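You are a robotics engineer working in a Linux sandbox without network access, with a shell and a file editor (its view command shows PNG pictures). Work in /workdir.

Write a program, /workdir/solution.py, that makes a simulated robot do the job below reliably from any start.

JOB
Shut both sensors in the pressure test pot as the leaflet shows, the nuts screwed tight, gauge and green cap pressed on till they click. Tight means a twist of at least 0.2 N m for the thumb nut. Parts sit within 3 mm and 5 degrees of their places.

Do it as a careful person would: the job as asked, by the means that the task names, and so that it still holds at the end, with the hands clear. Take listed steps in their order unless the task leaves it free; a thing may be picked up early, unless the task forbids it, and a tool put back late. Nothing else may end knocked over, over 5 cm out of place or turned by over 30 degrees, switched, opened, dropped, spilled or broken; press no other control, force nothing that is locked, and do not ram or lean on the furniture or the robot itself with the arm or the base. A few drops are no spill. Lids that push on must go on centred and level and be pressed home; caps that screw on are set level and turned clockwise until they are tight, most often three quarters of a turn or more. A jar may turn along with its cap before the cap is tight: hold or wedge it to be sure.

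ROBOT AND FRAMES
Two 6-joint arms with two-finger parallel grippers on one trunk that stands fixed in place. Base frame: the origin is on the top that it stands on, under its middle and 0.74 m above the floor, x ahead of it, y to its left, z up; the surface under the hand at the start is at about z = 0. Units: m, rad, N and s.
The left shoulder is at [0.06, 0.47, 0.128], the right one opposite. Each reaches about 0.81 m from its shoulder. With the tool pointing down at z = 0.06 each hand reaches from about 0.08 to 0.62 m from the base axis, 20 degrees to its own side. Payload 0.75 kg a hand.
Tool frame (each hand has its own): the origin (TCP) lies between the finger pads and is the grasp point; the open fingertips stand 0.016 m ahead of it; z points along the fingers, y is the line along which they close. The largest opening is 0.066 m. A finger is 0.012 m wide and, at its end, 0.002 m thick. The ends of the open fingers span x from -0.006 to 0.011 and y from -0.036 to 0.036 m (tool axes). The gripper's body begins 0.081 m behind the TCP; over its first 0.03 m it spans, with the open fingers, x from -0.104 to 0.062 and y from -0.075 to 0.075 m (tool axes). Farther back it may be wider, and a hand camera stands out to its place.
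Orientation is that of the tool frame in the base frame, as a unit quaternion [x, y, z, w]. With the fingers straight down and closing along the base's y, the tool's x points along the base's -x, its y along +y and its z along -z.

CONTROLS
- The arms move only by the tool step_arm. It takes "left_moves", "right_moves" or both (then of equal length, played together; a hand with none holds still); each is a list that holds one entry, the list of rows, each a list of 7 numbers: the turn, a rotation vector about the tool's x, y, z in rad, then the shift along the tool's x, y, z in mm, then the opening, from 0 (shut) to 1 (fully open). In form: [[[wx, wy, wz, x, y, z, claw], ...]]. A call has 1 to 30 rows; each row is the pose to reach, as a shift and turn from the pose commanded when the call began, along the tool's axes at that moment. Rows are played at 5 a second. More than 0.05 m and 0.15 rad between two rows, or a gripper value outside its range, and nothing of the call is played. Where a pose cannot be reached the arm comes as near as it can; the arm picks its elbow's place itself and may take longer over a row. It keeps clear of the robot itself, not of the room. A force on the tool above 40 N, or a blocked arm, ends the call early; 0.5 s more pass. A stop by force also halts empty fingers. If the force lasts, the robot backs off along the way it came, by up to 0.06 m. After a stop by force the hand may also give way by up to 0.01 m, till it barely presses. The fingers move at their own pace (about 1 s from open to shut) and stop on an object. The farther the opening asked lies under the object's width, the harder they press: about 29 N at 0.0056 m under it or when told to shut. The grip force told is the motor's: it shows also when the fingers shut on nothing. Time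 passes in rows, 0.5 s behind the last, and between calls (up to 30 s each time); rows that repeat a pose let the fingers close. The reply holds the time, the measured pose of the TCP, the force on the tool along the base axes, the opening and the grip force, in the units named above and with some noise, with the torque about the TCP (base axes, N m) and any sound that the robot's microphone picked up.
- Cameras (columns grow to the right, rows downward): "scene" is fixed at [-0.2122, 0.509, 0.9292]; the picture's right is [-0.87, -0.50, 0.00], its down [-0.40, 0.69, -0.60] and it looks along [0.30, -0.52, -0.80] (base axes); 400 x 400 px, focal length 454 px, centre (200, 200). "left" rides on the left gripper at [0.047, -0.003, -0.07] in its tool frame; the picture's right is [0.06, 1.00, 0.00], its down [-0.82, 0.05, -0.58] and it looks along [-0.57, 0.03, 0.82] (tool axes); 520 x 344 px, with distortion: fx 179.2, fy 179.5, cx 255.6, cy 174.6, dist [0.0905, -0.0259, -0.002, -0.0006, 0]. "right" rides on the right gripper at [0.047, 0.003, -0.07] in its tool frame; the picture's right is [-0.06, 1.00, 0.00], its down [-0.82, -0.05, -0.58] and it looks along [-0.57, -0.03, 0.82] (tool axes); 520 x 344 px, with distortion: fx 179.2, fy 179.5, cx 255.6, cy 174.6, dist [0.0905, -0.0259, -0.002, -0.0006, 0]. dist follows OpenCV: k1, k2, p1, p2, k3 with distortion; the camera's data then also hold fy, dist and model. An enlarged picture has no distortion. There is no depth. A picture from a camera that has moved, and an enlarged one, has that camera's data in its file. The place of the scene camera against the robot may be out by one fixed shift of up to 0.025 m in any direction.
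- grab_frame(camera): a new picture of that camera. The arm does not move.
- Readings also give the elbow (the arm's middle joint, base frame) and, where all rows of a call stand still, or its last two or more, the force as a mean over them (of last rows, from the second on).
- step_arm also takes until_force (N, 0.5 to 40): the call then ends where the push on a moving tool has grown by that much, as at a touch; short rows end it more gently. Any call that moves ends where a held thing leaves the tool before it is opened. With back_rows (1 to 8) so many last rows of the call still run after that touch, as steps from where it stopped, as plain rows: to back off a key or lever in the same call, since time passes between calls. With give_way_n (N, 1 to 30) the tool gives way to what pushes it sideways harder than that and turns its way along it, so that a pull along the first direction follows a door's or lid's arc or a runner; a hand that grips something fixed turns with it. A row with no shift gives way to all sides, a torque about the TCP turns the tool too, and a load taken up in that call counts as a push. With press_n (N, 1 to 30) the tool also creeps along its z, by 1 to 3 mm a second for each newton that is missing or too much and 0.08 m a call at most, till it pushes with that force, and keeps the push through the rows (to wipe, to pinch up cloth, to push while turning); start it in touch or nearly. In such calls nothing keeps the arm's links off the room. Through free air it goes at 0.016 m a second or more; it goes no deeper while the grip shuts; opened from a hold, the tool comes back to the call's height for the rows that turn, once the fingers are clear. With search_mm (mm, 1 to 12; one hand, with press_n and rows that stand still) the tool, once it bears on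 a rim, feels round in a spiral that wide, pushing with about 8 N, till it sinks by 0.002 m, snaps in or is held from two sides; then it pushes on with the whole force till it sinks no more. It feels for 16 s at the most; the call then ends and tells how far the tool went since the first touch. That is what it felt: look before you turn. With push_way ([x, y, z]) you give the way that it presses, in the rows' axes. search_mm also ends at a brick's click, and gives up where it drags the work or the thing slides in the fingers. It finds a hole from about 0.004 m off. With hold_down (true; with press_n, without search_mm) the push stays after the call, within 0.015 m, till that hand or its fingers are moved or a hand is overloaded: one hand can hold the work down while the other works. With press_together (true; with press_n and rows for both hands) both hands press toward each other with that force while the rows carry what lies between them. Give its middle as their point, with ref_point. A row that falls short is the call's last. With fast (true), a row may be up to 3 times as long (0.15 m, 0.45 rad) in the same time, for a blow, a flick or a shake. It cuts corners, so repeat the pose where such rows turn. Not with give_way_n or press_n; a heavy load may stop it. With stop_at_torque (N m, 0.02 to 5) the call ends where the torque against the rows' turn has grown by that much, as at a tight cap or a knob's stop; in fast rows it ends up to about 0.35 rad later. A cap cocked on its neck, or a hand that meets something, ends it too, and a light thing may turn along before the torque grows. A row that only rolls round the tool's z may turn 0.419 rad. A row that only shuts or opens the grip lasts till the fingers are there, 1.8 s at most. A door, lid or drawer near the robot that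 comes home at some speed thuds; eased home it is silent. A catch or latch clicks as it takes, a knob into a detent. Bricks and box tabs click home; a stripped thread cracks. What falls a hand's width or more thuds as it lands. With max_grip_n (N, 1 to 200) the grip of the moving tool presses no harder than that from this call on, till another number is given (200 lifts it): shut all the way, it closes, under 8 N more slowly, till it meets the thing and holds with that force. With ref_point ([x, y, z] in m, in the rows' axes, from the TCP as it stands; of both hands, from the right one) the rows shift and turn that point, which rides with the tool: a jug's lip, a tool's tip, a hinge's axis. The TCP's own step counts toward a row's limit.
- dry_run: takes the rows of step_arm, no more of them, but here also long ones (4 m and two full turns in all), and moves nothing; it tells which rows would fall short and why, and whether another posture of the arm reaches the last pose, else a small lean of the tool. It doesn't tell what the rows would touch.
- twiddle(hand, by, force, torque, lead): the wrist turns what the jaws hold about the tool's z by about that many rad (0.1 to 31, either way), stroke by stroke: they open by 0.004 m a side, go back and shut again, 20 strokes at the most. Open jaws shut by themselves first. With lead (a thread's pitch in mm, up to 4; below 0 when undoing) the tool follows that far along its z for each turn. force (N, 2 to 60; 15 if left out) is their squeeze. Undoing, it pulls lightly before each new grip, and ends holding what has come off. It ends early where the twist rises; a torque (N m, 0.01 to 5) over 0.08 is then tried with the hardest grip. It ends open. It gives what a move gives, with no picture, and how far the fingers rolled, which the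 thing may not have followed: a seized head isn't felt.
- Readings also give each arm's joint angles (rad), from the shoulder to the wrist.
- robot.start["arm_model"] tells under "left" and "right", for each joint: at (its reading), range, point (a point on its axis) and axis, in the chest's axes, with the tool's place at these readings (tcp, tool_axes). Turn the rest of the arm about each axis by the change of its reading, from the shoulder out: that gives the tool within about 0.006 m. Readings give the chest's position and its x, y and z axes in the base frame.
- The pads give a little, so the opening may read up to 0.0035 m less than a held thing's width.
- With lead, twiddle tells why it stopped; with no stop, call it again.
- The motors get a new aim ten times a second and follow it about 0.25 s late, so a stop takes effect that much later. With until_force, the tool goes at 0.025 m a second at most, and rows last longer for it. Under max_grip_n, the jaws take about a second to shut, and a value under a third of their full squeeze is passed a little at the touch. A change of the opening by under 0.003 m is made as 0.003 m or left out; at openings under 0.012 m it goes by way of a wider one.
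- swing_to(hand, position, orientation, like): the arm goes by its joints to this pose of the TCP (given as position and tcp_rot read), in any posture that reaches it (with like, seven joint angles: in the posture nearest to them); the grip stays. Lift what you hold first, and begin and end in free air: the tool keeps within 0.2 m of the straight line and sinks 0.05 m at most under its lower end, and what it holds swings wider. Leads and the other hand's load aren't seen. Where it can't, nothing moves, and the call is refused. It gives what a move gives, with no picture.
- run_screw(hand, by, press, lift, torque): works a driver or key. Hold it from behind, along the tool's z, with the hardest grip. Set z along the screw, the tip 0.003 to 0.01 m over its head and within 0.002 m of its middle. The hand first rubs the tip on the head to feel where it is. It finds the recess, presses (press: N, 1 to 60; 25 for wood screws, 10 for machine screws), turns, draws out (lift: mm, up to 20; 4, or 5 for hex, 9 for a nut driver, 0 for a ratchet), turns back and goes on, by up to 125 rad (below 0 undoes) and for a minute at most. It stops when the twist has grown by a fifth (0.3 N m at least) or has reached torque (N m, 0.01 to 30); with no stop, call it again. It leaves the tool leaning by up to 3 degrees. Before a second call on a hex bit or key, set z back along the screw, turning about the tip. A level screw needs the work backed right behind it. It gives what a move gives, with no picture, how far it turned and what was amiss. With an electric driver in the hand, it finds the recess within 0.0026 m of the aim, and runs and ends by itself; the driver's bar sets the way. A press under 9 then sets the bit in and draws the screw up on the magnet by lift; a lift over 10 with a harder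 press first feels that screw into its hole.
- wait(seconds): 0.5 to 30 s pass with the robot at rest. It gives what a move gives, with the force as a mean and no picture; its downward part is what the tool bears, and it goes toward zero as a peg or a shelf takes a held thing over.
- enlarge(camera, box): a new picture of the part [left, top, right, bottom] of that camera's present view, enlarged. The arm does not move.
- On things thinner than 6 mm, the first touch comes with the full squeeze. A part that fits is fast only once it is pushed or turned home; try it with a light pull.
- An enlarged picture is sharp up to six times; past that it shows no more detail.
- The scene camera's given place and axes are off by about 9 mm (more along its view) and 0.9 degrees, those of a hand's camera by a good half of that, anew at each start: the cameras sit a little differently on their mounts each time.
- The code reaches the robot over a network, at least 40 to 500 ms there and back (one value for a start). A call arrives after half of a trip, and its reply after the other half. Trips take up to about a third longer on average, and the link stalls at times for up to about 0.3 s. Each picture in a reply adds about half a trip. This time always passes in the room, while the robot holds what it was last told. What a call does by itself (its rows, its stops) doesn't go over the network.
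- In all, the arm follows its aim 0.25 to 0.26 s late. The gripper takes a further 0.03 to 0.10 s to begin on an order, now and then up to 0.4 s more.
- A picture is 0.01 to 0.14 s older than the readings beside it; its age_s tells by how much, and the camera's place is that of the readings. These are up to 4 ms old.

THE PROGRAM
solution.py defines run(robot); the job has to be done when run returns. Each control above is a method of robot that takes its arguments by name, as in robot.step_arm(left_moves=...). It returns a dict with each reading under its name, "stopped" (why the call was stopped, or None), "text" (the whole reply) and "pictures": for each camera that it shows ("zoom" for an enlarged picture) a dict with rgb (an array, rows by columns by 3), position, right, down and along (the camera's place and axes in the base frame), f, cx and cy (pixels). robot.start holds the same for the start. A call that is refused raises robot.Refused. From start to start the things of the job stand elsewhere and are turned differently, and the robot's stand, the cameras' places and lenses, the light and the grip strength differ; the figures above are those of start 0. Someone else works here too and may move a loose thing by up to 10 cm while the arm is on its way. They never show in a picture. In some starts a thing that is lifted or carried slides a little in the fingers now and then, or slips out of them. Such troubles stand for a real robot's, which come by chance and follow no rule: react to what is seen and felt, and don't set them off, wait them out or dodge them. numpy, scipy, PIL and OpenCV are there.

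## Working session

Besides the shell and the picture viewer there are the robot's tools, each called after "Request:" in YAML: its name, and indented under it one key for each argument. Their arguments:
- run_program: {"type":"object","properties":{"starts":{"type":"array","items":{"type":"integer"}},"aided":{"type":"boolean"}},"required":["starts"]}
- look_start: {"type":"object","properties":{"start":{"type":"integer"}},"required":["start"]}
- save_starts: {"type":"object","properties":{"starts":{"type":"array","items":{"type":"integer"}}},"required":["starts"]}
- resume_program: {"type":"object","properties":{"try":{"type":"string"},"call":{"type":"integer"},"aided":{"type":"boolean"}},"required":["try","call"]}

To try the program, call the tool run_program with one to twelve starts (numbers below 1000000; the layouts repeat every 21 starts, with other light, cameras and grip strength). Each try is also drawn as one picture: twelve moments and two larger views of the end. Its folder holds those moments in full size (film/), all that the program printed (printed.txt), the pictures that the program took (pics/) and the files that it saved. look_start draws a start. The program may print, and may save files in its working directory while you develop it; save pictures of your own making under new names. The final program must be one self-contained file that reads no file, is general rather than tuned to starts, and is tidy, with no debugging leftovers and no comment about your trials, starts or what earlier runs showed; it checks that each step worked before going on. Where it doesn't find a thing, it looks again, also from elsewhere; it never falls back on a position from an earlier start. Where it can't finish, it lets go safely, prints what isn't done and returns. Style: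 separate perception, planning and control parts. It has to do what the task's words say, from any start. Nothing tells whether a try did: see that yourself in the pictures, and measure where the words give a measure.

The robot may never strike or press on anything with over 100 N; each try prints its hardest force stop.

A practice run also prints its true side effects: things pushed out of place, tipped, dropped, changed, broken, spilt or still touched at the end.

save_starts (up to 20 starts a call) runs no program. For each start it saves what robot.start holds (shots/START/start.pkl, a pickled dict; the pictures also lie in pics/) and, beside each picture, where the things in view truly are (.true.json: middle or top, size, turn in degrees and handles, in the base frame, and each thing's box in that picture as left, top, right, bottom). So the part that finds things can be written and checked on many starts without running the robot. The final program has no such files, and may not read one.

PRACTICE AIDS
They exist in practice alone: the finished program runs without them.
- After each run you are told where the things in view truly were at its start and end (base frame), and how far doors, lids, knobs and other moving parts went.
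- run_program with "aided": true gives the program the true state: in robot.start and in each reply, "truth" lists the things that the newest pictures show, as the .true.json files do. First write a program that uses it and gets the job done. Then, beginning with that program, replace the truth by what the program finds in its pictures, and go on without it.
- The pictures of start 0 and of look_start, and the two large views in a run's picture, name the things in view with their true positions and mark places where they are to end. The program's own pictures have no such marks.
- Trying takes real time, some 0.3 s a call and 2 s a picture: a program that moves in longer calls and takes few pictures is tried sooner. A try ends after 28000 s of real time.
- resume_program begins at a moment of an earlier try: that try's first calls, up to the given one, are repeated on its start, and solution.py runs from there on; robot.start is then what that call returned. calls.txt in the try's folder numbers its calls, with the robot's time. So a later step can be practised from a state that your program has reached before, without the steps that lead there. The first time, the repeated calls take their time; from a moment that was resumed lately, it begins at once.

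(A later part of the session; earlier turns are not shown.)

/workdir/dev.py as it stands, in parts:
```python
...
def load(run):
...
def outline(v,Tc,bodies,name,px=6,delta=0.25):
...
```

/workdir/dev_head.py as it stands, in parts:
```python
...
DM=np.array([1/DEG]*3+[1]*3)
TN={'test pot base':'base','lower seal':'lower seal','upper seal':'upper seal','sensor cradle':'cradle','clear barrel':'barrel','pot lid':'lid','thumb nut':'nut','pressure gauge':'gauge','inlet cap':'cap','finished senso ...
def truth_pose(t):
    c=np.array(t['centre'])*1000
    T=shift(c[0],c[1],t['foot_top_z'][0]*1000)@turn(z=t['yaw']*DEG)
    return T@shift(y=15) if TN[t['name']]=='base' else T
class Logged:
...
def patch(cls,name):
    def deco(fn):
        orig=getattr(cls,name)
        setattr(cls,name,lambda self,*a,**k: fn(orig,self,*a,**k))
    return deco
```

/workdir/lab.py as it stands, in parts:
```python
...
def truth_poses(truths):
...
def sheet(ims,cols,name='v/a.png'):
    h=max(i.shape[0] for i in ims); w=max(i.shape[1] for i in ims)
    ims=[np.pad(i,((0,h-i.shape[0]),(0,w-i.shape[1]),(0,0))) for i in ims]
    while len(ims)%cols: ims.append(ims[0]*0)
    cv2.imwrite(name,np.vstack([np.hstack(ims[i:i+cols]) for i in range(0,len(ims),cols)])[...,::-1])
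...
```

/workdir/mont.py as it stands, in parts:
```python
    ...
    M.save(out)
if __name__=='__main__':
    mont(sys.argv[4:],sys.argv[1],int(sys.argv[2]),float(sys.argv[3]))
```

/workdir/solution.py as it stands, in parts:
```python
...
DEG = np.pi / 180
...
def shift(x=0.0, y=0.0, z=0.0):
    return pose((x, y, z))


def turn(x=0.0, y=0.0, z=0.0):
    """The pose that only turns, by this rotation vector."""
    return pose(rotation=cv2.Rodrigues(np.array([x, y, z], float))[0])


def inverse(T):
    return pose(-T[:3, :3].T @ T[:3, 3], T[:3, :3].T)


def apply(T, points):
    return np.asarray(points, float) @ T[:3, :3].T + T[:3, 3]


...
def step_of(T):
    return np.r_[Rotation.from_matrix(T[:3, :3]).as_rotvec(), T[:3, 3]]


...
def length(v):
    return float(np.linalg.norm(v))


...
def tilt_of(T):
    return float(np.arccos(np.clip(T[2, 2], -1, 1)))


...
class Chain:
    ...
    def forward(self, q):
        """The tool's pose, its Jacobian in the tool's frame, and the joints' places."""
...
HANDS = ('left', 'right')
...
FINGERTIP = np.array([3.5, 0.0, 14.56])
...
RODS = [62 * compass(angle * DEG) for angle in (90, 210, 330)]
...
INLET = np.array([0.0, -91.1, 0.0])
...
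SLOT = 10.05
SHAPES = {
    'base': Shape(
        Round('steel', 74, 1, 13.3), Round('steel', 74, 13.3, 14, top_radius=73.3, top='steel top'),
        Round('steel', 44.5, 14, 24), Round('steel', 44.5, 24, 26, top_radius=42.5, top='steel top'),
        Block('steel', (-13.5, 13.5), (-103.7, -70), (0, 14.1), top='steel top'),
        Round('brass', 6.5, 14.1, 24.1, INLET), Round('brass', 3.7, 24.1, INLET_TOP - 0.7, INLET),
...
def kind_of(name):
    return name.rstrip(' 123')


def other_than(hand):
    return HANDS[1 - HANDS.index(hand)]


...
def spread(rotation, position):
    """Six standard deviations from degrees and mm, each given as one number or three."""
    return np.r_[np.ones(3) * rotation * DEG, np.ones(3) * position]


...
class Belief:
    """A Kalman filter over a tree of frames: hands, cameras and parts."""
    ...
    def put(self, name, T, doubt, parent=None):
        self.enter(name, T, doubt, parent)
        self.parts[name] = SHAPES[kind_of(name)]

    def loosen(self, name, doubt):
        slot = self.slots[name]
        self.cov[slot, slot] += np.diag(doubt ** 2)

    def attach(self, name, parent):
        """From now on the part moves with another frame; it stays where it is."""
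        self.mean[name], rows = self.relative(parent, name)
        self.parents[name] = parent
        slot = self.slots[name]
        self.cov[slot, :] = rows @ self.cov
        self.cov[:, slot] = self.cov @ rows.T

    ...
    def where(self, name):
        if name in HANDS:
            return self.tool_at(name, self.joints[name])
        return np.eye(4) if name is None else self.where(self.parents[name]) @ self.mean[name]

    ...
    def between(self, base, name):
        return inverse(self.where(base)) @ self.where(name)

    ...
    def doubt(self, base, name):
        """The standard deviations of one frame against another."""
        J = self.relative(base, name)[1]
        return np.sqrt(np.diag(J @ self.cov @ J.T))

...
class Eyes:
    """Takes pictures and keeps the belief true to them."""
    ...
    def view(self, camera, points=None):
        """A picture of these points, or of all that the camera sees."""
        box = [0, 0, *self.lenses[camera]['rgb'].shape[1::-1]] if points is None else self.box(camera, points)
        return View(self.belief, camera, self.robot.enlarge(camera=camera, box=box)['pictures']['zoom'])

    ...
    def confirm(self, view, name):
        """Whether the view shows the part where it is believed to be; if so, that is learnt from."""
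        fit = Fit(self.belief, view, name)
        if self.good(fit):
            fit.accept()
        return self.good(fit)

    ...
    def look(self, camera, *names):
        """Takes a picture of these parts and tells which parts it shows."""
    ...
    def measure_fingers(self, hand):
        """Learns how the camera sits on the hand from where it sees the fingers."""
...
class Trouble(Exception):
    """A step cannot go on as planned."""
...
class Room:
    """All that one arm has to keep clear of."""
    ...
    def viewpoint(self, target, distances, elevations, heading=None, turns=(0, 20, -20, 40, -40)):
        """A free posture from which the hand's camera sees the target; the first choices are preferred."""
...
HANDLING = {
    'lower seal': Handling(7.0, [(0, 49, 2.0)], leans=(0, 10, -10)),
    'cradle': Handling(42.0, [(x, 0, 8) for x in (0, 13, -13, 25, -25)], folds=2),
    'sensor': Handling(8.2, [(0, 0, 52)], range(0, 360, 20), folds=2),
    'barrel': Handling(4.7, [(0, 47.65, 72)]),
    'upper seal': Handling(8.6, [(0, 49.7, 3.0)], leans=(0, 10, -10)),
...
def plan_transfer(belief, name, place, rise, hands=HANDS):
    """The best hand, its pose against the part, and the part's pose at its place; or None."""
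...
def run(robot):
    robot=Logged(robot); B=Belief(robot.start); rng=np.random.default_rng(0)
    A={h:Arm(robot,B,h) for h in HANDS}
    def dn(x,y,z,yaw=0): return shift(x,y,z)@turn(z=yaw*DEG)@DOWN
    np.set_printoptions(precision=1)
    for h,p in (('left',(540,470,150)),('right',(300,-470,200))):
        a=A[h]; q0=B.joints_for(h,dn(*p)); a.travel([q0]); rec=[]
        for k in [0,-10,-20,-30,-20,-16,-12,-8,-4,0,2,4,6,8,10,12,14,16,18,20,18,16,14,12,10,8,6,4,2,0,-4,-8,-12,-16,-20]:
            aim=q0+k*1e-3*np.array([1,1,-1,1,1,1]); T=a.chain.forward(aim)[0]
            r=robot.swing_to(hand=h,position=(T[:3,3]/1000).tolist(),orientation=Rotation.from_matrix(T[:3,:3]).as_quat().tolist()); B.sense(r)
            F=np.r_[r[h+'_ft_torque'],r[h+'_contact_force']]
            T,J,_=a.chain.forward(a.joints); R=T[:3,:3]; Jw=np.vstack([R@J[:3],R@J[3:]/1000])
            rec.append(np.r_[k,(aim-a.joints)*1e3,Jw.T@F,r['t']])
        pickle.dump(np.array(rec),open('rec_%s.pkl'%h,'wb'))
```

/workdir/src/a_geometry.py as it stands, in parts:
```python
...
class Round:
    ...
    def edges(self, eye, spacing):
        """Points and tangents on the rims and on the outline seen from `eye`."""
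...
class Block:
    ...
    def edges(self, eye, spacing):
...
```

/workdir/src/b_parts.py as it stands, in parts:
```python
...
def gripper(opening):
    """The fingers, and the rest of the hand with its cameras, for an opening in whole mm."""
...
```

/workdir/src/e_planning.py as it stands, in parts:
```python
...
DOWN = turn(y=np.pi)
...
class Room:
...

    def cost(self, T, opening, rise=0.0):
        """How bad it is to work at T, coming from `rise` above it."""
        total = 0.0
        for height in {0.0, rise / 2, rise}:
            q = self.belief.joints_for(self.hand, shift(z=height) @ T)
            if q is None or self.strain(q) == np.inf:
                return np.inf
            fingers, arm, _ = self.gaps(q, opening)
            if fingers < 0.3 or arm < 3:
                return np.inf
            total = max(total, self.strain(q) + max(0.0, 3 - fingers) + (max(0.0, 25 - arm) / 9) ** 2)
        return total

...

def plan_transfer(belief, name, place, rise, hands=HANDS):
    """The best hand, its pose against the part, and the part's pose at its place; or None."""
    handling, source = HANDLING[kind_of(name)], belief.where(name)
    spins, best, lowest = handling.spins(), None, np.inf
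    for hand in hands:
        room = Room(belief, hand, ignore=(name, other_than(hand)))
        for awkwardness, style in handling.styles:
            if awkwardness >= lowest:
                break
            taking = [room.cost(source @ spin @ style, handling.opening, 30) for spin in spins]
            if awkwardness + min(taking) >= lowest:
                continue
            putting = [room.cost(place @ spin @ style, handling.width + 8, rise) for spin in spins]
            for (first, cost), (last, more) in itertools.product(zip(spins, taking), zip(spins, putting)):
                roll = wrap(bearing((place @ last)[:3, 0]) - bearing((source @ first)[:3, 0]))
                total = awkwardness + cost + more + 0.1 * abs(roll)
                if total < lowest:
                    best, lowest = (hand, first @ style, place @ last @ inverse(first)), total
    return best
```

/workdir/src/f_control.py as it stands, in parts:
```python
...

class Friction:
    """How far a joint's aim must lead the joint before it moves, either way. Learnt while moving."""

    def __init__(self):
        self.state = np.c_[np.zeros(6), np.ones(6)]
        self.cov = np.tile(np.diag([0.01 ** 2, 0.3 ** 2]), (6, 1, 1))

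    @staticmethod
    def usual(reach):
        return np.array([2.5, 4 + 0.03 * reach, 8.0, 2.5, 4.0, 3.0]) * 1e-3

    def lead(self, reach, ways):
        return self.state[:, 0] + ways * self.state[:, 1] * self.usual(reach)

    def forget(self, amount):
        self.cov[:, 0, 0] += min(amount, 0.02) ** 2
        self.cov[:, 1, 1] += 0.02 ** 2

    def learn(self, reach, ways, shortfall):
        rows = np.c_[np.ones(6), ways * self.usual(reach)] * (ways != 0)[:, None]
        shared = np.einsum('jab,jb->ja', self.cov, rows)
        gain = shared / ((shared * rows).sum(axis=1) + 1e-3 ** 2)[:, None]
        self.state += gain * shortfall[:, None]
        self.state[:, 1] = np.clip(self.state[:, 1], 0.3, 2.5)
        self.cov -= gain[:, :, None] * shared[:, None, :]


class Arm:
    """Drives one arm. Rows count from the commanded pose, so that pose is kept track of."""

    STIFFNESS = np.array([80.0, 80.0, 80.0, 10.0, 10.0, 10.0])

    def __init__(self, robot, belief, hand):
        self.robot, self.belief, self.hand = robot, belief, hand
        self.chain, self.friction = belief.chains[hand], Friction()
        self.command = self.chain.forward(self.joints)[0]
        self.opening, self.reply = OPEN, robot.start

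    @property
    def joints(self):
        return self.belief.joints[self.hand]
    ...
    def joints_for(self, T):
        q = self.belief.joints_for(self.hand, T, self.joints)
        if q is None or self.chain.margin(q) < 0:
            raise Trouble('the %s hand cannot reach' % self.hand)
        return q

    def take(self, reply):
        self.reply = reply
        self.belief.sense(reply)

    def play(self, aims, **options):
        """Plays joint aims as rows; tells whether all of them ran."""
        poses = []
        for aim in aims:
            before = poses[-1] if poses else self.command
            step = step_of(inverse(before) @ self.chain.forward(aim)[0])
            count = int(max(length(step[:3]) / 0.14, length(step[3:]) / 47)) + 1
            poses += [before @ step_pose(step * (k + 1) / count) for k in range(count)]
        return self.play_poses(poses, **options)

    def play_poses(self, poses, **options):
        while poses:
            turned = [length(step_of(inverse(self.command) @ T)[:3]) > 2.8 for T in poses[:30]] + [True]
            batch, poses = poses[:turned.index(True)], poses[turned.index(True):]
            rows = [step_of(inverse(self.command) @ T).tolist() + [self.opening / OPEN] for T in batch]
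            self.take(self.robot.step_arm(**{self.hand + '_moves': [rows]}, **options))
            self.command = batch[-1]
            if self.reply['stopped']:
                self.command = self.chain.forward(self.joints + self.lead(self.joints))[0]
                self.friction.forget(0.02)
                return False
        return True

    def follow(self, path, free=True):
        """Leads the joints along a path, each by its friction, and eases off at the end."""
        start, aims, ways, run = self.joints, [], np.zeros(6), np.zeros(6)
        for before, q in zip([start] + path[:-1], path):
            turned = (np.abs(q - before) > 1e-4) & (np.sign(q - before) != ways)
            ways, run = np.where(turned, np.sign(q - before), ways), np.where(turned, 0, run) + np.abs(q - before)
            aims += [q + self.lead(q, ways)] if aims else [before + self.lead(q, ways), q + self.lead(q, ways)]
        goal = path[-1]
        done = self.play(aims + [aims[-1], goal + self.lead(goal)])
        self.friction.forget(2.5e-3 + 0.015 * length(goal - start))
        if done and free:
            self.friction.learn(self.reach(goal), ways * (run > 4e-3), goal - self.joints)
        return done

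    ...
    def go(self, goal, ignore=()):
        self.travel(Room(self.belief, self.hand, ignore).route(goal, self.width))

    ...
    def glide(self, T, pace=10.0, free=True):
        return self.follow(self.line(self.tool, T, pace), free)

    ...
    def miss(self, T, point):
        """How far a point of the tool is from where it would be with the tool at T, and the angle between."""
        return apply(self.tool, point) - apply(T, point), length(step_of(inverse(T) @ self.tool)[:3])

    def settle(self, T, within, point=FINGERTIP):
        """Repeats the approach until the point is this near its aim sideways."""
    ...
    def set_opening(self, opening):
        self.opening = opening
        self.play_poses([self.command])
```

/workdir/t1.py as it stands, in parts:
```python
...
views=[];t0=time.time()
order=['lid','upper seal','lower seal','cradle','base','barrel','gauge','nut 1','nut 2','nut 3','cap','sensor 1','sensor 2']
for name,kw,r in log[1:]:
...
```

```bash
cd /workdir
python3 - <<'EOF'
p='src/f_control.py'; s=open(p).read()
s=s[:s.index('class Friction')]+'''class Friction:
    """How far a joint's aim must lead the joint before it moves, either way. Learnt while moving."""

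    SCATTER = 3e-3

    def __init__(self):
        self.state = np.c_[np.zeros(6), np.ones(6)]
        self.cov = np.tile(np.diag([0.005 ** 2, 0.35 ** 2]), (6, 1, 1))

    @staticmethod
    def usual(reach, ways):
        sag = np.array([0, -0.04 * reach, -6.0, 0, 0, 0])
        return (sag + ways * np.array([1.8, 7 + 0.022 * reach, 8.0, 3.5, 4.0, 3.0])) * 1e-3

    def lead(self, reach, ways):
        return self.state[:, 0] + self.state[:, 1] * self.usual(reach, ways)

    def forget(self, amount):
        self.cov[:, 0, 0] += amount ** 2
        self.cov[:, 1, 1] += 0.02 ** 2

    def learn(self, reach, ways, shortfall):
        rows = np.c_[np.ones(6), self.usual(reach, ways)] * (ways != 0)[:, None]
        shared = np.einsum('jab,jb->ja', self.cov, rows)
        gain = shared / ((shared * rows).sum(axis=1) + self.SCATTER ** 2)[:, None]
        self.state += gain * shortfall[:, None]
        self.state[:, 1] = np.clip(self.state[:, 1], 0.3, 2.5)
        self.cov -= gain[:, :, None] * shared[:, None, :]


'''+s[s.index('class Arm'):]
s=s.replace("    STIFFNESS = np.array([80.0, 80.0, 80.0, 10.0, 10.0, 10.0])\n\n","")
s=s.replace('''                self.command = self.chain.forward(self.joints + self.lead(self.joints))[0]
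                self.friction.forget(0.02)
''','''                self.command = self.chain.forward(self.joints)[0]
''')
s=s.replace("self.friction.forget(2.5e-3 + 0.015 * length(goal - start))","self.friction.forget(1e-3 + 4e-3 * min(1.0, length(goal - start)))")
s=s.replace('''    def play(self, aims, **options):''','''    def anchor(self):
        """Commands the present pose outright, after which the commanded pose is known."""
        T = self.chain.forward(self.joints + self.lead(self.joints))[0]
        self.take(self.robot.swing_to(
            hand=self.hand, position=(T[:3, 3] / 1000).tolist(),
            orientation=Rotation.from_matrix(T[:3, :3]).as_quat().tolist(),
            like=np.insert(self.joints, 2, 0.0).tolist()))
        self.command = T

    def play(self, aims, **options):''')
open(p,'w').write(s)
EOF
cat > src/g_job.py <<'EOF'


# ======================================================================
# The job: the leaflet's steps, each one checked before the next.
# ======================================================================

class Seat:
    """A part's place in the pot's frame. It comes down from `rise` above it and may first touch at `rim`."""

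    def __init__(self, place, rise, rim):
        self.place, self.rise, self.rim = place, rise, rim


SEATS = {
    'lower seal': Seat(shift(z=14), 128, 12),
    'cradle': Seat(shift(z=26), 116, 3),
    'sensor 1': Seat(shift(y=SLOT, z=31), 111, 15),
    'sensor 2': Seat(shift(y=-SLOT, z=31), 111, 15),
    'barrel': Seat(shift(z=20), 122, 6),
    'upper seal': Seat(shift(z=104.3), 38, 5.7),
    'lid': Seat(shift(z=106.3), 36, 17.7),
    **{'nut %d' % (k + 1): Seat(shift(*rod[:2], 119.5), 30, 10.5) for k, rod in enumerate(RODS)},
    'gauge': Seat(shift(z=122), 35, 14),
    'cap': Seat(shift(*INLET[:2], 24.1), 25, 11),
}


class Job:
    def __init__(self, robot):
        self.belief = Belief(robot.start)
        self.eyes = Eyes(robot, self.belief)
        self.arms = {hand: Arm(robot, self.belief, hand) for hand in HANDS}

    # ---- looking

    def visit(self, hand, target, *choices, **more):
        """Moves a hand to where its camera sees the target; tells whether there is such a place."""
        q = Room(self.belief, hand).viewpoint(np.array(target, float), *choices, **more)
        if q is not None:
            self.arms[hand].go(q)
        return q is not None

    def survey(self):
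        belief = self.belief
        for hand, arm in self.arms.items():
            arm.anchor()
            self.eyes.measure_fingers(hand)
        for hand in HANDS:
            side = np.sign(belief.chains[hand].shoulder[1])
            for target, distance, elevation, swing in (((150, 230, 0), 340, 72, 0), ((200, 200, 0), 330, 60, -45),
                                                       ((120, 200, 0), 330, 80, 50), ((200, 0, 30), 330, 55, 0)):
                if self.visit(hand, np.multiply(target, (1, side, 1)), [distance, distance + 40], [elevation],
                              turns=[side * swing]):
                    self.take_stock(self.eyes.view(hand))

    def watch(self, hand):
        """Parks a hand where it sees the pot from the side and is out of the other's way."""
        self.visit(hand, apply(self.belief.where('base'), (0, 0, 70)), (300, 340, 400), (33, 42, 55))

    # ---- taking a part

    def fetch(self, name):
        """Picks the part up with the hand that can place it. Gives that arm and the part's place."""
        belief, seat, handling = self.belief, SEATS[name], HANDLING[kind_of(name)]
        plan = plan_transfer(belief, name, belief.where('base') @ seat.place, seat.rise)
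        if plan is None:
            raise Trouble('no hand can bring the %s to its place' % name)
        hand, grasp, place = plan
        place = inverse(belief.where('base')) @ place
        self.watch(other_than(hand))
        self.pick(self.arms[hand], name, grasp)
        return self.arms[hand], place

    def pick(self, arm, name, grasp):
        belief, handling = self.belief, HANDLING[kind_of(name)]
        arm.opening = handling.opening
        arm.go(belief.joints_for(arm.hand, shift(z=55) @ belief.where(name) @ grasp))
        for height in (26, 0):
            if name not in self.eyes.look(arm.hand, name):
                raise Trouble('the %s is not where it was' % name)
            T = shift(z=height) @ belief.where(name) @ grasp
            arm.glide(shift(z=8) @ T)
            arm.settle(T, 1.0 if height == 0 else 3.0)
        arm.set_opening(0.0)
        if not -4.5 < arm.width - handling.width < 2.5:
            raise Trouble('the fingers missed the %s' % name)
        belief.attach(name, arm.hand)
        aside = apply(belief.mean[name] @ grasp, FINGERTIP)[1]
        belief.mean[name] = shift(y=-aside) @ belief.mean[name]
        belief.loosen(name, spread(2, 0.7))
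        arm.glide(shift(z=32) @ arm.tool)
        if name not in self.eyes.look(arm.hand, name):
            raise Trouble('the %s is not in the hand' % name)

    # ---- placing a part

    def aim(self, name, place, height):
        """The tool's pose with the held part this high over its place."""
        return self.belief.where('base') @ shift(z=height) @ place @ inverse(self.belief.mean[name])

    def offset(self, name, place):
        """Where the part is against its place."""
        return self.belief.between('base', name)[:3, 3] - place[:3, 3]

    def inspect(self, arm, name):
        """Measures the held part against the pot with both hands' cameras."""
        self.belief.loosen(name, spread(0.3, 0.15))
        seen = self.eyes.look(arm.hand, name, 'base') | self.eyes.look(other_than(arm.hand), name, 'base')
        if not {name, 'base'} <= seen:
            raise Trouble('the %s is not seen over the pot' % name)

    def bring(self, arm, name, place, *heights):
        """Carries the part over the pot and lowers it from height to height, looking at each."""
        arm.go(self.belief.joints_for(arm.hand, self.aim(name, place, SEATS[name].rise)))
        for height in heights:
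            self.inspect(arm, name)
            arm.settle(self.aim(name, place, self.offset(name, place)[2]), 1.5)
            arm.glide(self.aim(name, place, height), 7.0)

    def release(self, arm, name, place, rise):
        arm.set_opening(HANDLING[kind_of(name)].width + 8)
        self.belief.put(name, place, spread(2, 1.5), 'base')
        arm.glide(shift(z=rise) @ arm.tool, free=False)
        return name in self.eyes.look(arm.hand, name, 'base') | self.eyes.look(other_than(arm.hand), name, 'base')

    def place_lower_seal(self, name):
        arm, place = self.fetch(name)
        self.bring(arm, name, place, 18)
        self.inspect(arm, name)
        arm.settle(self.aim(name, place, 11.5), 0.7)
        self.release(arm, name, place, 40)
EOF
cat > dev_tail.py <<'EOF'

# ---------------------------------------------------------------- dev reporting
ROBOT=None; RNG=np.random.default_rng(1)
def say(*a): print('[%d]'%ROBOT.n,*a)
def truth_for(B,name):
    c=[t for t in ROBOT.last if TN.get(t['name'])==kind_of(name)]
    if not c: return None
    mid=apply(B.where(name),B.parts[name].middle)
    return min(c,key=lambda t:length(np.array(t['centre'])*1000-mid))
def truth_stock(job):
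    B=job.belief
    for t in ROBOT.truth:
        if t['name'] not in TN: continue
        k=TN[t['name']]; T=truth_pose(t); same=[n for n in B.parts if kind_of(n)==k]
        if any(length(B.where(n)[:2,3]-T[:2,3])<15 for n in same) or (same and k not in('nut','sensor')): continue
        name=k+(' %d'%(len(same)+1) if k in('nut','sensor') else '')
        T[2,3]={'lower seal':9,'sensor':4,'gauge':0}.get(k,0)
        B.put(name,T@shift(*RNG.normal(0,2,2))@turn(z=RNG.normal(0,.03)),spread((.2,.2,4),(4,4,.4)))
def take_stock(self,view):
    truth_stock(self); B=self.belief
    order=sorted(B.parts,key=lambda n:-B.parts[n].radius)
    seen=[n for n in order if n!='leaflet' and self.eyes.confirm(view,n)]
    say('stock',view.camera,seen)
if not hasattr(Job,'take_stock'): Job.take_stock=take_stock
FITS=[]
@patch(Eyes,'good')
def _(orig,self,fit):
    ok=orig(self,fit); FITS.append((fit,ok)); return ok
@patch(Eyes,'look')
def _(orig,self,camera,*names):
    FITS.clear(); seen=orig(self,camera,*names)
    last={f.name:(f,ok) for f,ok in FITS}
    say('look',camera,' '.join('%s%s:%d/%.2f/%.0f'%('' if ok else '!',n,f.count,f.share,f.surprise) for n,(f,ok) in last.items() if n in names or (f.count>=12 and not ok)))
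    if FITS and SAVE_FITS:
        im=np.clip(FITS[0][0].view.colour,0,255).astype(np.uint8)
        for n,(f,ok) in last.items():
            if hasattr(f,'outline'):
                for p,a in zip(f.outline.pixels,f.agreeing): cv2.circle(im,tuple(np.round(p*16).astype(int)),14,((0,255,0) if ok else (255,255,0)) if a else (255,0,255),-1,cv2.LINE_AA,4)
        cv2.imwrite('fit_%03d.jpg'%ROBOT.n,im[...,::-1])
    return seen
SAVE_FITS=True
@patch(Arm,'settle')
def _(orig,self,T,within,*a,**k):
    n=ROBOT.n; r=orig(self,T,within,*a,**k); o,an=self.miss(T,FINGERTIP)
    if VERBOSE or not r: say('settle',within,r,'tries',ROBOT.n-n,o,'%.2f deg'%(an/DEG))
    return r
VERBOSE=True
@patch(Job,'pick')
def _(orig,self,arm,name,grasp):
    T=self.belief.where(name)@grasp
    say('pick',name,arm.hand,'at',T[:3,3],'lean %.0f'%((np.pi-tilt_of(T))/DEG),'q',self.belief.joints_for(arm.hand,T))
    orig(self,arm,name,grasp)
    say('held: width %.1f'%arm.width,'vs plan',step_of(grasp@self.belief.mean[name])*DM,'sd',self.belief.doubt(arm.hand,name)*DM)
@patch(Job,'inspect')
def _(orig,self,arm,name):
    B=self.belief; before=B.between('base',name)
    try: orig(self,arm,name)
    finally: say('inspect',name,B.between('base',name)[:3,3],'tilt %.2f'%(tilt_of(B.between('base',name))/DEG),'change',step_of(inverse(before)@B.between('base',name))*DM,'sd',B.doubt('base',name)*DM)
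@patch(Job,'release')
def _(orig,self,arm,name,place,*a):
    B=self.belief; say('release',name,self.offset(name,place),'F',arm.reply[arm.hand+'_contact_force'])
    r=orig(self,arm,name,place,*a)
    say('released',name,r,step_of(inverse(place)@B.between('base',name))*DM,'truth',{k:v for k,v in (truth_for(B,name) or {}).items() if k in('centre','tilt','yaw','foot_top_z')})
    return r
def report(job):
    B=job.belief
    for n in B.parts:
        c=[truth_pose(t) for t in ROBOT.truth[::-1] if TN.get(t['name'])==kind_of(n)]
        if c: print('  %s'%n,np.round((B.where(n)-min(c,key=lambda T:length(T[:3,3]-B.where(n)[:3,3])))[:3,3],1),end='')
    print()
    for h in HANDS: print('  ',h,B.mean[h+' joints']/DEG,'cam',step_of(inverse(B.mounts[h])@B.mean[h+' camera'])*DM,'fr',job.arms[h].friction.state.T[0]*1e3,job.arms[h].friction.state.T[1])
def checkpoint(job,tag):
    B=job.belief
    st=dict(n=ROBOT.n,belief={k:v for k,v in B.__dict__.items() if k not in('chains','parts','cache')},parts=list(B.parts),start={k:v for k,v in FIRST.items()},
            arms={h:dict(command=a.command,opening=a.opening,fs=a.friction.state,fc=a.friction.cov) for h,a in job.arms.items()},
            extra={k:v for k,v in job.__dict__.items() if k not in('belief','eyes','arms','robot','finder')})
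    pickle.dump(st,open('cp_%s.pkl'%tag.replace(' ','_'),'wb')); say('CHECKPOINT',tag)
def begin(robot,resume=None):
    global ROBOT,FIRST
    ROBOT=Logged(robot); FIRST=robot.start
    if not resume: return Job(ROBOT)
    st=pickle.load(open(resume,'rb')); now=robot.start; FIRST=ROBOT.start=st['start']; ROBOT.n=st['n']
    job=Job(ROBOT); B=job.belief; B.__dict__.update(st['belief']); B.parts={n:SHAPES[kind_of(n)] for n in st['parts']}; job.__dict__.update(st['extra'])
    for h,a in job.arms.items():
        d=st['arms'][h]; a.command,a.opening,a.friction.state,a.friction.cov=d['command'],d['opening'],d['fs'],d['fc']
    return job
def finish(job):
    report(job); pickle.dump(ROBOT.log,open('log.pkl','wb'))
EOF
cat > mk.sh <<'EOF'
#!/bin/bash
# mk.sh experiment.py : builds solution.py = src + dev harness + experiment
cd /workdir; cat src/*.py dev_head.py dev_tail.py $1 > solution.py; python3 -c "import solution"
EOF
chmod +x mk.sh; cat > x.py <<'EOF'
def run(robot):
    job=begin(robot)
    try:
        truth_stock(job); job.survey(); report(job); checkpoint(job,'survey')
        job.place_lower_seal('lower seal'); checkpoint(job,'lower seal')
    except Exception: traceback.print_exc(file=__import__('sys').stdout)
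    finish(job)
EOF
./mk.sh x.py
cat > sim.py <<'EOF'
# offline planning checks on the saved starts
from lab import *
import json
def world(s):
    st=pickle.load(open('shots/%d/start.pkl'%s,'rb')); B=Belief(st)
    tr=[json.load(open(f)) for f in glob.glob('shots/%d/pics/*.true.json'%s)]
    tr=[t['things'] if isinstance(t,dict) and 'things' in t else t for t in tr]
    TN['leaflet']='leaflet'
    for n,T in truth_poses(tr).items():
        T[2,3]={'lower seal':9,'sensor':4}.get(kind_of(n),0); B.put(n,T,spread(1,1))
    return B
if __name__=='__main__':
    for s in map(int,sys.argv[1:]):
        B=world(s); out=[]
        for name,seat in SEATS.items():
            if name in B.parts:
                t=time.time(); p=plan_transfer(B,name,B.where('base')@seat.place,seat.rise)
                if p: 
                    T=p[2]@p[1]; out.append('%s:%s/%.0f/%.1fs'%(name,p[0][0],(np.pi-tilt_of(T))/DEG,time.time()-t))
                else: out.append('%s:NONE/%.1fs'%(name,time.time()-t))
            B.put(name,seat.place,spread(1,1),'base')
        print(s,' '.join(out),flush=True)
EOF
python3 sim.py 0 1 7 8 9 15
```

```text
0 lower seal:NONE/3.0s cradle:NONE/1.3s sensor 1:r/0/0.9s sensor 2:r/15/2.8s barrel:l/0/0.9s upper seal:l/0/2.0s lid:r/0/0.4s nut 1:r/0/0.5s nut 2:r/0/0.5s nut 3:r/0/0.5s gauge:r/0/0.5s
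1 lower seal:NONE/2.1s cradle:NONE/0.8s sensor 1:r/15/3.8s sensor 2:r/15/3.1s barrel:l/0/0.8s upper seal:l/0/1.8s lid:r/0/0.5s nut 1:NONE/0.4s nut 2:NONE/0.3s nut 3:r/0/0.5s gauge:r/15/2.1s cap:r/35/2.8s
7 lower seal:NONE/2.8s cradle:NONE/1.0s sensor 1:r/15/2.5s sensor 2:r/15/2.8s barrel:l/0/1.0s upper seal:l/0/2.4s lid:r/15/1.4s nut 1:NONE/0.2s nut 2:NONE/0.2s nut 3:r/0/0.5s gauge:r/15/1.6s cap:r/25/2.9s
8 lower seal:NONE/2.2s cradle:NONE/2.4s sensor 1:l/0/0.8s sensor 2:l/15/1.9s barrel:r/0/0.8s upper seal:r/0/3.5s lid:l/0/0.4s nut 1:l/0/0.5s nut 2:l/0/0.5s gauge:l/0/0.5s cap:l/25/2.3s
9 lower seal:NONE/3.0s cradle:NONE/0.4s sensor 1:r/0/1.2s sensor 2:r/15/2.4s barrel:l/15/2.1s upper seal:l/0/2.1s lid:r/0/0.4s nut 1:r/0/0.5s nut 2:r/0/0.5s nut 3:r/0/0.5s gauge:r/0/0.5s cap:r/15/2.3s
15 lower seal:NONE/2.2s cradle:NONE/1.1s sensor 1:r/15/2.6s sensor 2:r/15/2.6s barrel:l/0/0.9s upper seal:l/0/1.9s lid:r/0/0.4s nut 1:r/0/0.5s nut 2:NONE/0.4s nut 3:r/0/0.5s gauge:r/0/0.8s cap:NONE/3.1s
```

```bash
cd /workdir && python3 - <<'EOF'
p='src/g_job.py'; s=open(p).read()
s=s.replace('''    """A part's place in the pot's frame. It comes down from `rise` above it and may first touch at `rim`."""

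    def __init__(self, place, rise, rim):
        self.place, self.rise, self.rim = place, rise, rim
''','''    """A part's place in the pot's frame. It comes down from `rise` above it, may first touch at `rim`,
    and is let go at `drop`."""

    def __init__(self, place, rise, rim, drop=0.0):
        self.place, self.rise, self.rim, self.drop = place, rise, rim, drop
''')
s=s.replace("Seat(shift(z=14), 128, 12)","Seat(shift(z=14), 128, 12, 11.5)")
s=s.replace("plan_transfer(belief, name, belief.where('base') @ seat.place, seat.rise)","plan_transfer(belief, name, belief.where('base') @ seat.place, seat.drop, seat.rise)")
s=s.replace("arm.settle(self.aim(name, place, 11.5), 0.7)","arm.settle(self.aim(name, place, SEATS[name].drop), 0.7)")
open(p,'w').write(s)
p='src/e_planning.py'; s=open(p).read()
s=s.replace("def plan_transfer(belief, name, place, rise, hands=HANDS):","def plan_transfer(belief, name, place, drop, rise, hands=HANDS):")
s=s.replace("room.cost(place @ spin @ style, handling.width + 8, rise)","room.cost(place @ spin @ style, handling.width + 8, drop, rise)")
s=s.replace("room.cost(source @ spin @ style, handling.opening, 30)","room.cost(source @ spin @ style, handling.opening, 0, 30)")
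s=s.replace('''    def cost(self, T, opening, rise=0.0):
        """How bad it is to work at T, coming from `rise` above it."""
        total = 0.0
        for height in {0.0, rise / 2, rise}:''','''    def cost(self, T, opening, low, high):
        """How bad it is to work between these heights over T."""
        total = 0.0
        for height in np.linspace(low, high, 2 + int(high - low) // 60):''')
open(p,'w').write(s)
EOF
sed -i 's/seat.place,seat.rise/seat.place,seat.drop,seat.rise/' sim.py
cat > x.py <<'EOF'
def run(robot):
    job=begin(robot)
    try:
        truth_stock(job); job.survey(); report(job); checkpoint(job,'survey')
        job.place_lower_seal('lower seal'); checkpoint(job,'lower seal')
        B=job.belief; a=job.arms['left']; a.opening=44; shots=[]
        for yaw in (0,90):
            a.go(B.joints_for('left',shift(250,150,170)@turn(z=yaw*DEG)@DOWN))
            job.visit('right',(250,150,250),(330,),(5,15),heading=90*DEG,turns=[0])
            v=job.eyes.view('right',apply(a.tool,np.vstack([s.points for s in gripper(44)])))
            shots.append((v.colour,v.f,v.centre,B.between('right camera','left'),a.width))
        pickle.dump(shots,open('grip.pkl','wb'))
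    except Exception: traceback.print_exc(file=__import__('sys').stdout)
    finish(job)
EOF
./mk.sh x.py
```

```text
(no output)
```

Request:
run_program:
  starts: [0]
  aided: true

```text
start 0: the program ran to its end; ended at 120 s after 51 calls; force stops 0; side effects: none; picture: runs/018_start0/film.png
truly, at the start (base frame, m): test pot base middle [0.195, -0.022, 0.065], turned -90.0 degrees; lower seal middle [0.031, 0.144, 0.012], turned -80.0 degrees; sensor cradle middle [-0.01, 0.258, 0.01], turned -88.0 degrees; finished sensor middle [0.041, -0.19, 0.038], turned -68.0 degrees; finished sensor middle [0.072, -0.177, 0.038], turned -68.0 degrees; clear barrel middle [0.189, 0.306, 0.045], turned -89.0 degrees; upper seal middle [0.254, 0.171, 0.004], turned -85.0 degrees; pot lid middle [0.273, -0.213, 0.018], turned -80.0 degrees; thumb nut middle [0.216, -0.366, 0.008], turned -96.0 degrees; thumb nut middle [0.164, -0.373, 0.008], turned -81.0 degrees; thumb nut middle [0.292, -0.349, 0.008], turned -85.0 degrees; pressure gauge middle [0.085, -0.254, 0.027], turned -68.0 degrees; safety goggles middle [0.6, 0.54, 0.037], turned -76.0 degrees; sensor holder middle [0.068, -0.212, 0.008], turned -68.0 degrees; leaflet middle [0.499, -0.048, 0.133], turned -98.0 degrees
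truly, at the end (base frame, m): test pot base middle [0.195, -0.022, 0.065], turned -90.0 degrees; lower seal middle [0.209, -0.021, 0.022], turned -71.0 degrees; sensor cradle middle [-0.01, 0.258, 0.01], turned -88.0 degrees; finished sensor middle [0.041, -0.19, 0.038], turned -68.0 degrees; finished sensor middle [0.072, -0.177, 0.038], turned -68.0 degrees; clear barrel middle [0.189, 0.306, 0.045], turned -89.0 degrees; upper seal middle [0.254, 0.171, 0.004], turned -85.0 degrees; pot lid middle [0.273, -0.213, 0.018], turned -80.0 degrees; thumb nut middle [0.216, -0.366, 0.008], turned -96.0 degrees; thumb nut middle [0.164, -0.373, 0.008], turned -81.0 degrees; thumb nut middle [0.292, -0.349, 0.008], turned -85.0 degrees; pressure gauge middle [0.085, -0.254, 0.027], turned -68.0 degrees; seal rest middle [0.033, 0.143, 0.005], turned -78.0 degrees; leaflet middle [0.499, -0.048, 0.133], turned -98.0 degrees; sensor holder middle [0.068, -0.212, 0.008], turned -68.0 degrees
23 -6.12 -1.48  1.73] fr [-0.48 -1.37 -0.93  0.36 -5.02 -0.44] [0.94 0.89 0.89 0.94 1.11 0.92]
   right [ 1.04  0.58 -0.02 -2.77 -0.43  0.1   0.    0.1  -0.14 -0.09 -0.08 -0.  ] cam [ 0.16 -0.05 -0.5   3.79  1.15 -5.09] fr [-2.24  2.11 -3.31  1.81 -0.28 -2.48] [0.94 1.03 1.05 0.97 0.99 1.14]
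[20] CHECKPOINT survey
[21] pick lower seal left at [ 47.36 190.38  25.99] lean 10 q [ 1.49  0.02  2.28  0.24  0.91 -2.13]
[24] look left lower seal:216/0.92/24
[26] settle 3.0 True tries 1 [ 0.95  0.26 -0.65] 0.19 deg
[27] look left lower seal:215/0.94/7
[29] settle 1.0 True tries 1 [-0.46 -0.38  0.51] 0.20 deg
[32] look left lower seal:152/0.98/15
[32] held: width 5.7 vs plan [-0.07  0.02 -0.01  1.34  2.75 -0.37] sd [0.11 0.12 4.47 0.11 0.13 0.19]
[34] look left base:404/0.73/11 lower seal:138/0.91/1
[35] look right base:528/0.71/4 lower seal:145/0.99/11 !barrel:22/0.45/0
[35] inspect lower seal [  0.11  -1.63 142.31] tilt 0.24 change [ 0.23 -0.09  0.16  0.44 -0.16  2.81] sd [0.09 0.09 4.48 0.18 0.17 0.12]
[36] settle 1.5 True tries 1 [ 0.25 -0.06  1.51] 0.28 deg
[38] look left base:198/0.62/16 lower seal:109/0.92/1
[39] look right base:475/0.68/2 lower seal:124/1.00/12
[39] inspect lower seal [ 1.99  0.33 31.09] tilt 0.16 change [ 0.28 -0.02  0.02  0.57  0.11 -0.07] sd [0.11 0.11 4.49 0.1  0.1  0.11]
[40] settle 0.7 True tries 1 [-0.03  0.61 -0.18] 0.23 deg
[40] release lower seal [-0.6   0.06 11.31] F [-1.5, 3.2, -1.3]
[43] look left base:365/0.82/4 lower seal:81/0.79/16
[44] look right base:548/0.79/1 lower seal:90/0.88/0
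[44] released lower seal True [ 4.4  -3.95 -0.09 -1.81 -0.22  3.61] truth {'centre': [0.209, -0.021, 0.022], 'yaw': -71.0, 'tilt': 6, 'foot_top_z': [0.012, 0.033]}
[44] CHECKPOINT lower seal
  base [ 0.3  0.4 -0.2]  lower seal [ 0.6  1.1 -4.6]  cradle [-0.8  1.3  0.4]  sensor 1 [-0.1 -1.  -0.1]  sensor 2 [-0.1 -1.5  0.1]  barrel [0.6 0.6 0.2]  upper seal [ 0.1  0.9 -0.7]  lid [ 0.2 -0.1 -0.6]  nut 1 [ 0.1 -1.   0. ]  nut 2 [ 0.2 -0.9 -0.1]  nut 3 [ 0.3 -1.1 -0.3]  gauge [-5.1 -8.5 -4.1]  holder [-0.5 -0.3  0.6]  leaflet [-2.5  0.1  0. ]  cap [-0.2 -0.7 -0.2]
   left [ 0.65  0.77 -0.04 -2.32 -0.18  1.36 -0.   -0.   -0.17  0.02 -0.05 -0.  ] cam [ 0.27 -0.04  0.2  -5.95 -1.4   1.63] fr [-0.55 -1.73 -3.65  2.08  0.95  2.07] [0.87 0.99 0.9  0.76 1.09 0.95]
   right [ 1.07  0.88 -0.43 -2.68 -0.46  0.03  0.   -0.05  0.23 -0.15 -0.44 -0.  ] cam [ 0.13 -0.03 -0.49  3.75  1.1  -5.04] fr [ 0.35  2.79  0.97  6.46 -4.15 -3.69] [0.94 1.02 1.18 1.06 0.98 1.16]
```

```bash
cd /workdir && cat runs/018_start0/printed.txt | cut -c1-260
```

```text
[6] stock left ['base', 'lid', 'barrel', 'upper seal', 'lower seal', 'cradle', 'nut 1', 'nut 2', 'nut 3']
[8] stock left ['base', 'holder', 'lid', 'barrel', 'upper seal', 'lower seal', 'sensor 1', 'sensor 2', 'cradle', 'gauge', 'nut 1', 'nut 2', 'nut 3']
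[10] stock left ['base', 'holder', 'barrel', 'upper seal', 'lower seal', 'sensor 1', 'cradle']
[12] stock left ['base', 'lid', 'upper seal', 'nut 1', 'nut 2', 'nut 3']
[14] stock right ['base', 'holder', 'lid', 'barrel', 'upper seal', 'sensor 1', 'sensor 2', 'nut 1', 'nut 2', 'nut 3', 'cap']
[16] stock right ['base', 'holder', 'lid', 'barrel', 'upper seal', 'lower seal', 'cradle', 'cap']
[18] stock right ['base', 'holder', 'lid', 'lower seal', 'sensor 1', 'sensor 2', 'cradle', 'nut 1', 'nut 2', 'cap']
[20] stock right ['base', 'lid', 'barrel', 'upper seal', 'lower seal']
  base [ 1.2 -0.9  0.1]  lower seal [ 1.1 -0.2  0.1]  cradle [0.5 0.5 0. ]  sensor 1 [ 0.5 -2.  -0.1]  sensor 2 [ 0.6 -2.5  0.2]  barrel [ 2.  -0.6  0.3]  upper seal [ 1.5 -0.5 -0.6]  lid [ 0.8 -1.4 -0.2]  nut 1 [ 0.6 -2.3  0.1]  nut 2 [ 0.6 -2.2 -0.1]  nut 3 
   left [ 0.88  0.74 -0.3  -2.44 -0.19  1.38  0.    0.31 -0.1  -0.1  -0.24  0.  ] cam [ 0.2   0.08  0.23 -6.12 -1.48  1.73] fr [-0.48 -1.37 -0.93  0.36 -5.02 -0.44] [0.94 0.89 0.89 0.94 1.11 0.92]
   right [ 1.04  0.58 -0.02 -2.77 -0.43  0.1   0.    0.1  -0.14 -0.09 -0.08 -0.  ] cam [ 0.16 -0.05 -0.5   3.79  1.15 -5.09] fr [-2.24  2.11 -3.31  1.81 -0.28 -2.48] [0.94 1.03 1.05 0.97 0.99 1.14]
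[20] CHECKPOINT survey
[21] pick lower seal left at [ 47.36 190.38  25.99] lean 10 q [ 1.49  0.02  2.28  0.24  0.91 -2.13]
[24] look left lower seal:216/0.92/24
[26] settle 3.0 True tries 1 [ 0.95  0.26 -0.65] 0.19 deg
[27] look left lower seal:215/0.94/7
[29] settle 1.0 True tries 1 [-0.46 -0.38  0.51] 0.20 deg
[32] look left lower seal:152/0.98/15
[32] held: width 5.7 vs plan [-0.07  0.02 -0.01  1.34  2.75 -0.37] sd [0.11 0.12 4.47 0.11 0.13 0.19]
[34] look left base:404/0.73/11 lower seal:138/0.91/1
[35] look right base:528/0.71/4 lower seal:145/0.99/11 !barrel:22/0.45/0
[35] inspect lower seal [  0.11  -1.63 142.31] tilt 0.24 change [ 0.23 -0.09  0.16  0.44 -0.16  2.81] sd [0.09 0.09 4.48 0.18 0.17 0.12]
[36] settle 1.5 True tries 1 [ 0.25 -0.06  1.51] 0.28 deg
[38] look left base:198/0.62/16 lower seal:109/0.92/1
[39] look right base:475/0.68/2 lower seal:124/1.00/12
[39] inspect lower seal [ 1.99  0.33 31.09] tilt 0.16 change [ 0.28 -0.02  0.02  0.57  0.11 -0.07] sd [0.11 0.11 4.49 0.1  0.1  0.11]
[40] settle 0.7 True tries 1 [-0.03  0.61 -0.18] 0.23 deg
[40] release lower seal [-0.6   0.06 11.31] F [-1.5, 3.2, -1.3]
[43] look left base:365/0.82/4 lower seal:81/0.79/16
[44] look right base:548/0.79/1 lower seal:90/0.88/0
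[44] released lower seal True [ 4.4  -3.95 -0.09 -1.81 -0.22  3.61] truth {'centre': [0.209, -0.021, 0.022], 'yaw': -71.0, 'tilt': 6, 'foot_top_z': [0.012, 0.033]}
[44] CHECKPOINT lower seal
  base [ 0.3  0.4 -0.2]  lower seal [ 0.6  1.1 -4.6]  cradle [-0.8  1.3  0.4]  sensor 1 [-0.1 -1.  -0.1]  sensor 2 [-0.1 -1.5  0.1]  barrel [0.6 0.6 0.2]  upper seal [ 0.1  0.9 -0.7]  lid [ 0.2 -0.1 -0.6]  nut 1 [ 0.1 -1.   0. ]  nut 2 [ 0.2 -0.9 -0.1]  nut 3 
   left [ 0.65  0.77 -0.04 -2.32 -0.18  1.36 -0.   -0.   -0.17  0.02 -0.05 -0.  ] cam [ 0.27 -0.04  0.2  -5.95 -1.4   1.63] fr [-0.55 -1.73 -3.65  2.08  0.95  2.07] [0.87 0.99 0.9  0.76 1.09 0.95]
   right [ 1.07  0.88 -0.43 -2.68 -0.46  0.03  0.   -0.05  0.23 -0.15 -0.44 -0.  ] cam [ 0.13 -0.03 -0.49  3.75  1.1  -5.04] fr [ 0.35  2.79  0.97  6.46 -4.15 -3.69] [0.94 1.02 1.18 1.06 0.98 1.16]
```

```bash
cd /workdir && cat > m.sh <<'EOF'
#!/bin/bash
# m.sh run cols n1 n2 ... : montage of fit pictures (f) or raw (prefix r)
python3 - "$@" <<'PY'
import sys,cv2,glob,numpy as np
run=glob.glob('/workdir/runs/%s*'%sys.argv[1])[0]; cols=int(sys.argv[2]); ims=[]
for a in sys.argv[3:]:
    f=glob.glob('%s/pics/%03d_*.png'%(run,int(a[1:])))[0] if a[0]=='r' else '%s/fit_%03d.jpg'%(run,int(a))
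    im=cv2.imread(f); im=cv2.resize(im,(520,347)) if im.shape[:2]!=(347,520) else im
    im=(255*(im/255.)**0.75).astype(np.uint8); cv2.putText(im,a,(3,14),0,0.5,(0,255,255),1); ims.append(im)
while len(ims)%cols: ims.append(ims[0]*0)
cv2.imwrite('/workdir/v/a.png',np.vstack([np.hstack(ims[i:i+cols]) for i in range(0,len(ims),cols)]))
PY
EOF
chmod +x m.sh; ./m.sh 018 3 24 27 32 34 35 38 39 43 44
```

```text
(no output)
```

View /workdir/v/a.png

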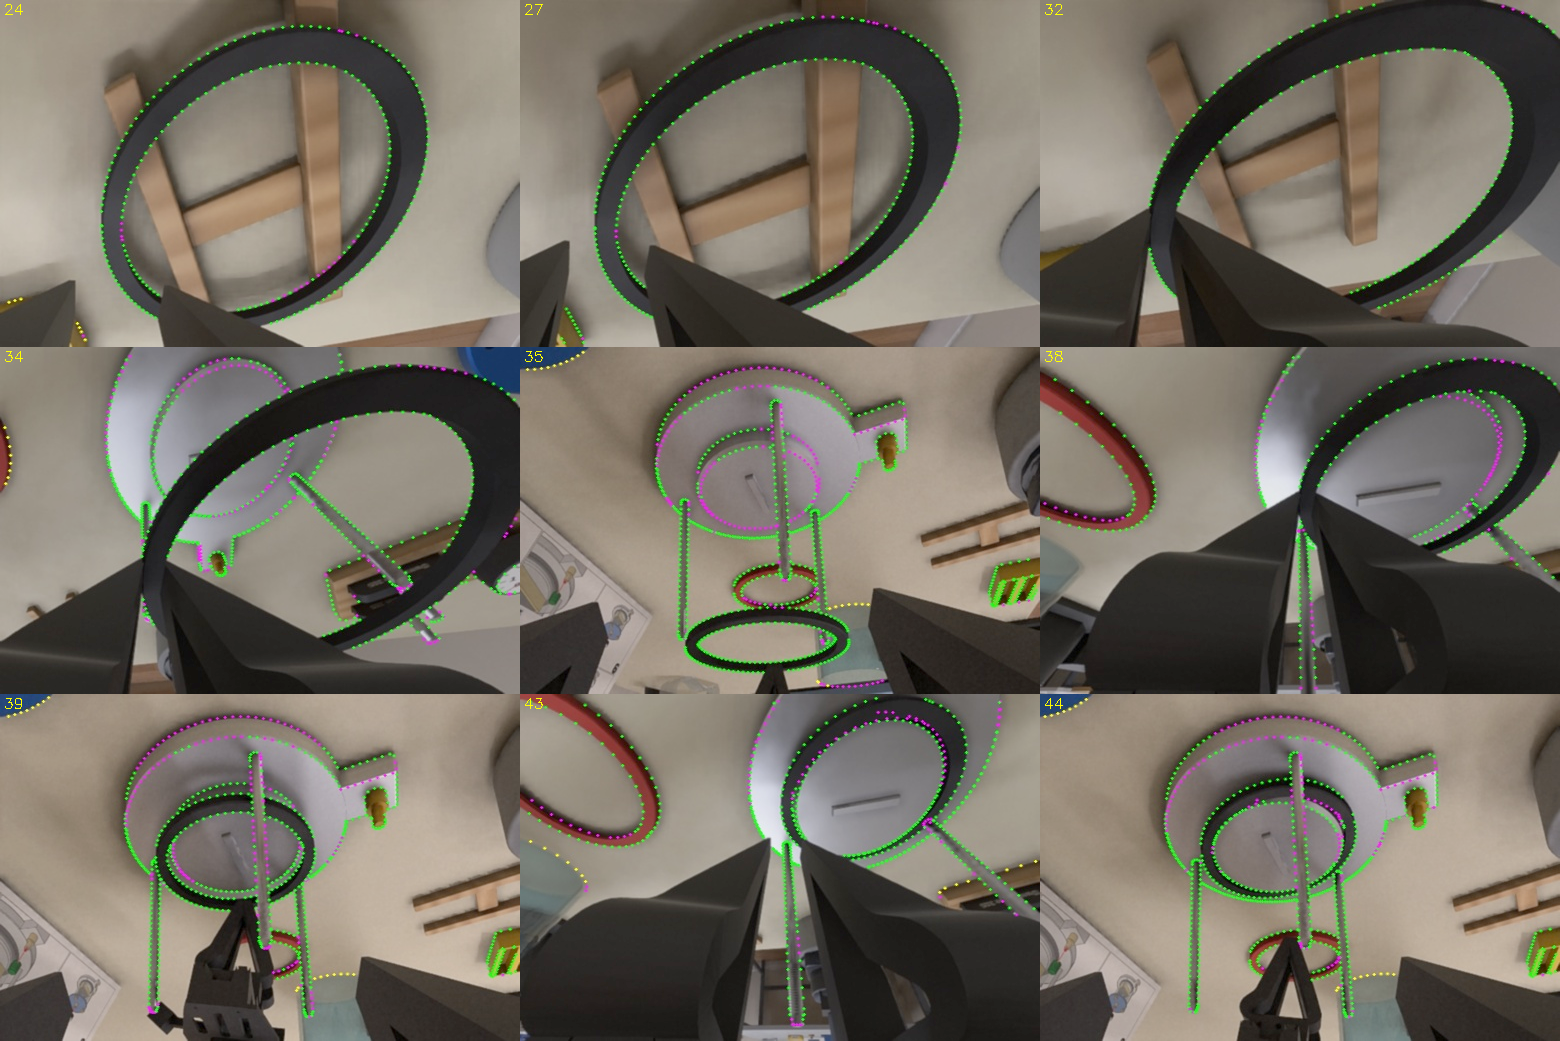

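```bash
cd /workdir && cat > t10.py <<'EOF'
from lab import *
ims=[]
for col,f,c,A,w in pickle.load(open('runs/018_start0/grip.pkl','rb')):
    # rectify onto the tool's mid plane facing the camera
    eye=inverse(A)[:3,3]; print(eye,w)
    ax=0 if abs(eye[1])>abs(eye[0]) else 1; o=1-ax
    im=(255*(np.clip(col,0,255)/255)**0.5).astype(np.uint8); im=cv2.resize(im,None,fx=2,fy=2,interpolation=cv2.INTER_CUBIC)
    for sh in gripper(int(round(w))):
        P=apply(A,np.vstack([s.edges(eye,2.5)[0] for s in sh.solids])); px=(P[:,:2]/P[:,2:]*f+c+.5)*2-.5
        for p in px: cv2.circle(im,tuple(np.round(p*16).astype(int)),8,(0,255,255),-1,cv2.LINE_AA,4)
    ims.append(im[:,150:890][::-1,::-1])
sheet(ims,2)
EOF
python3 t10.py
```

```text
[  -0.39 -330.37 -108.24] 44.2
[ 328.92   -0.09 -109.79] 44.2
```

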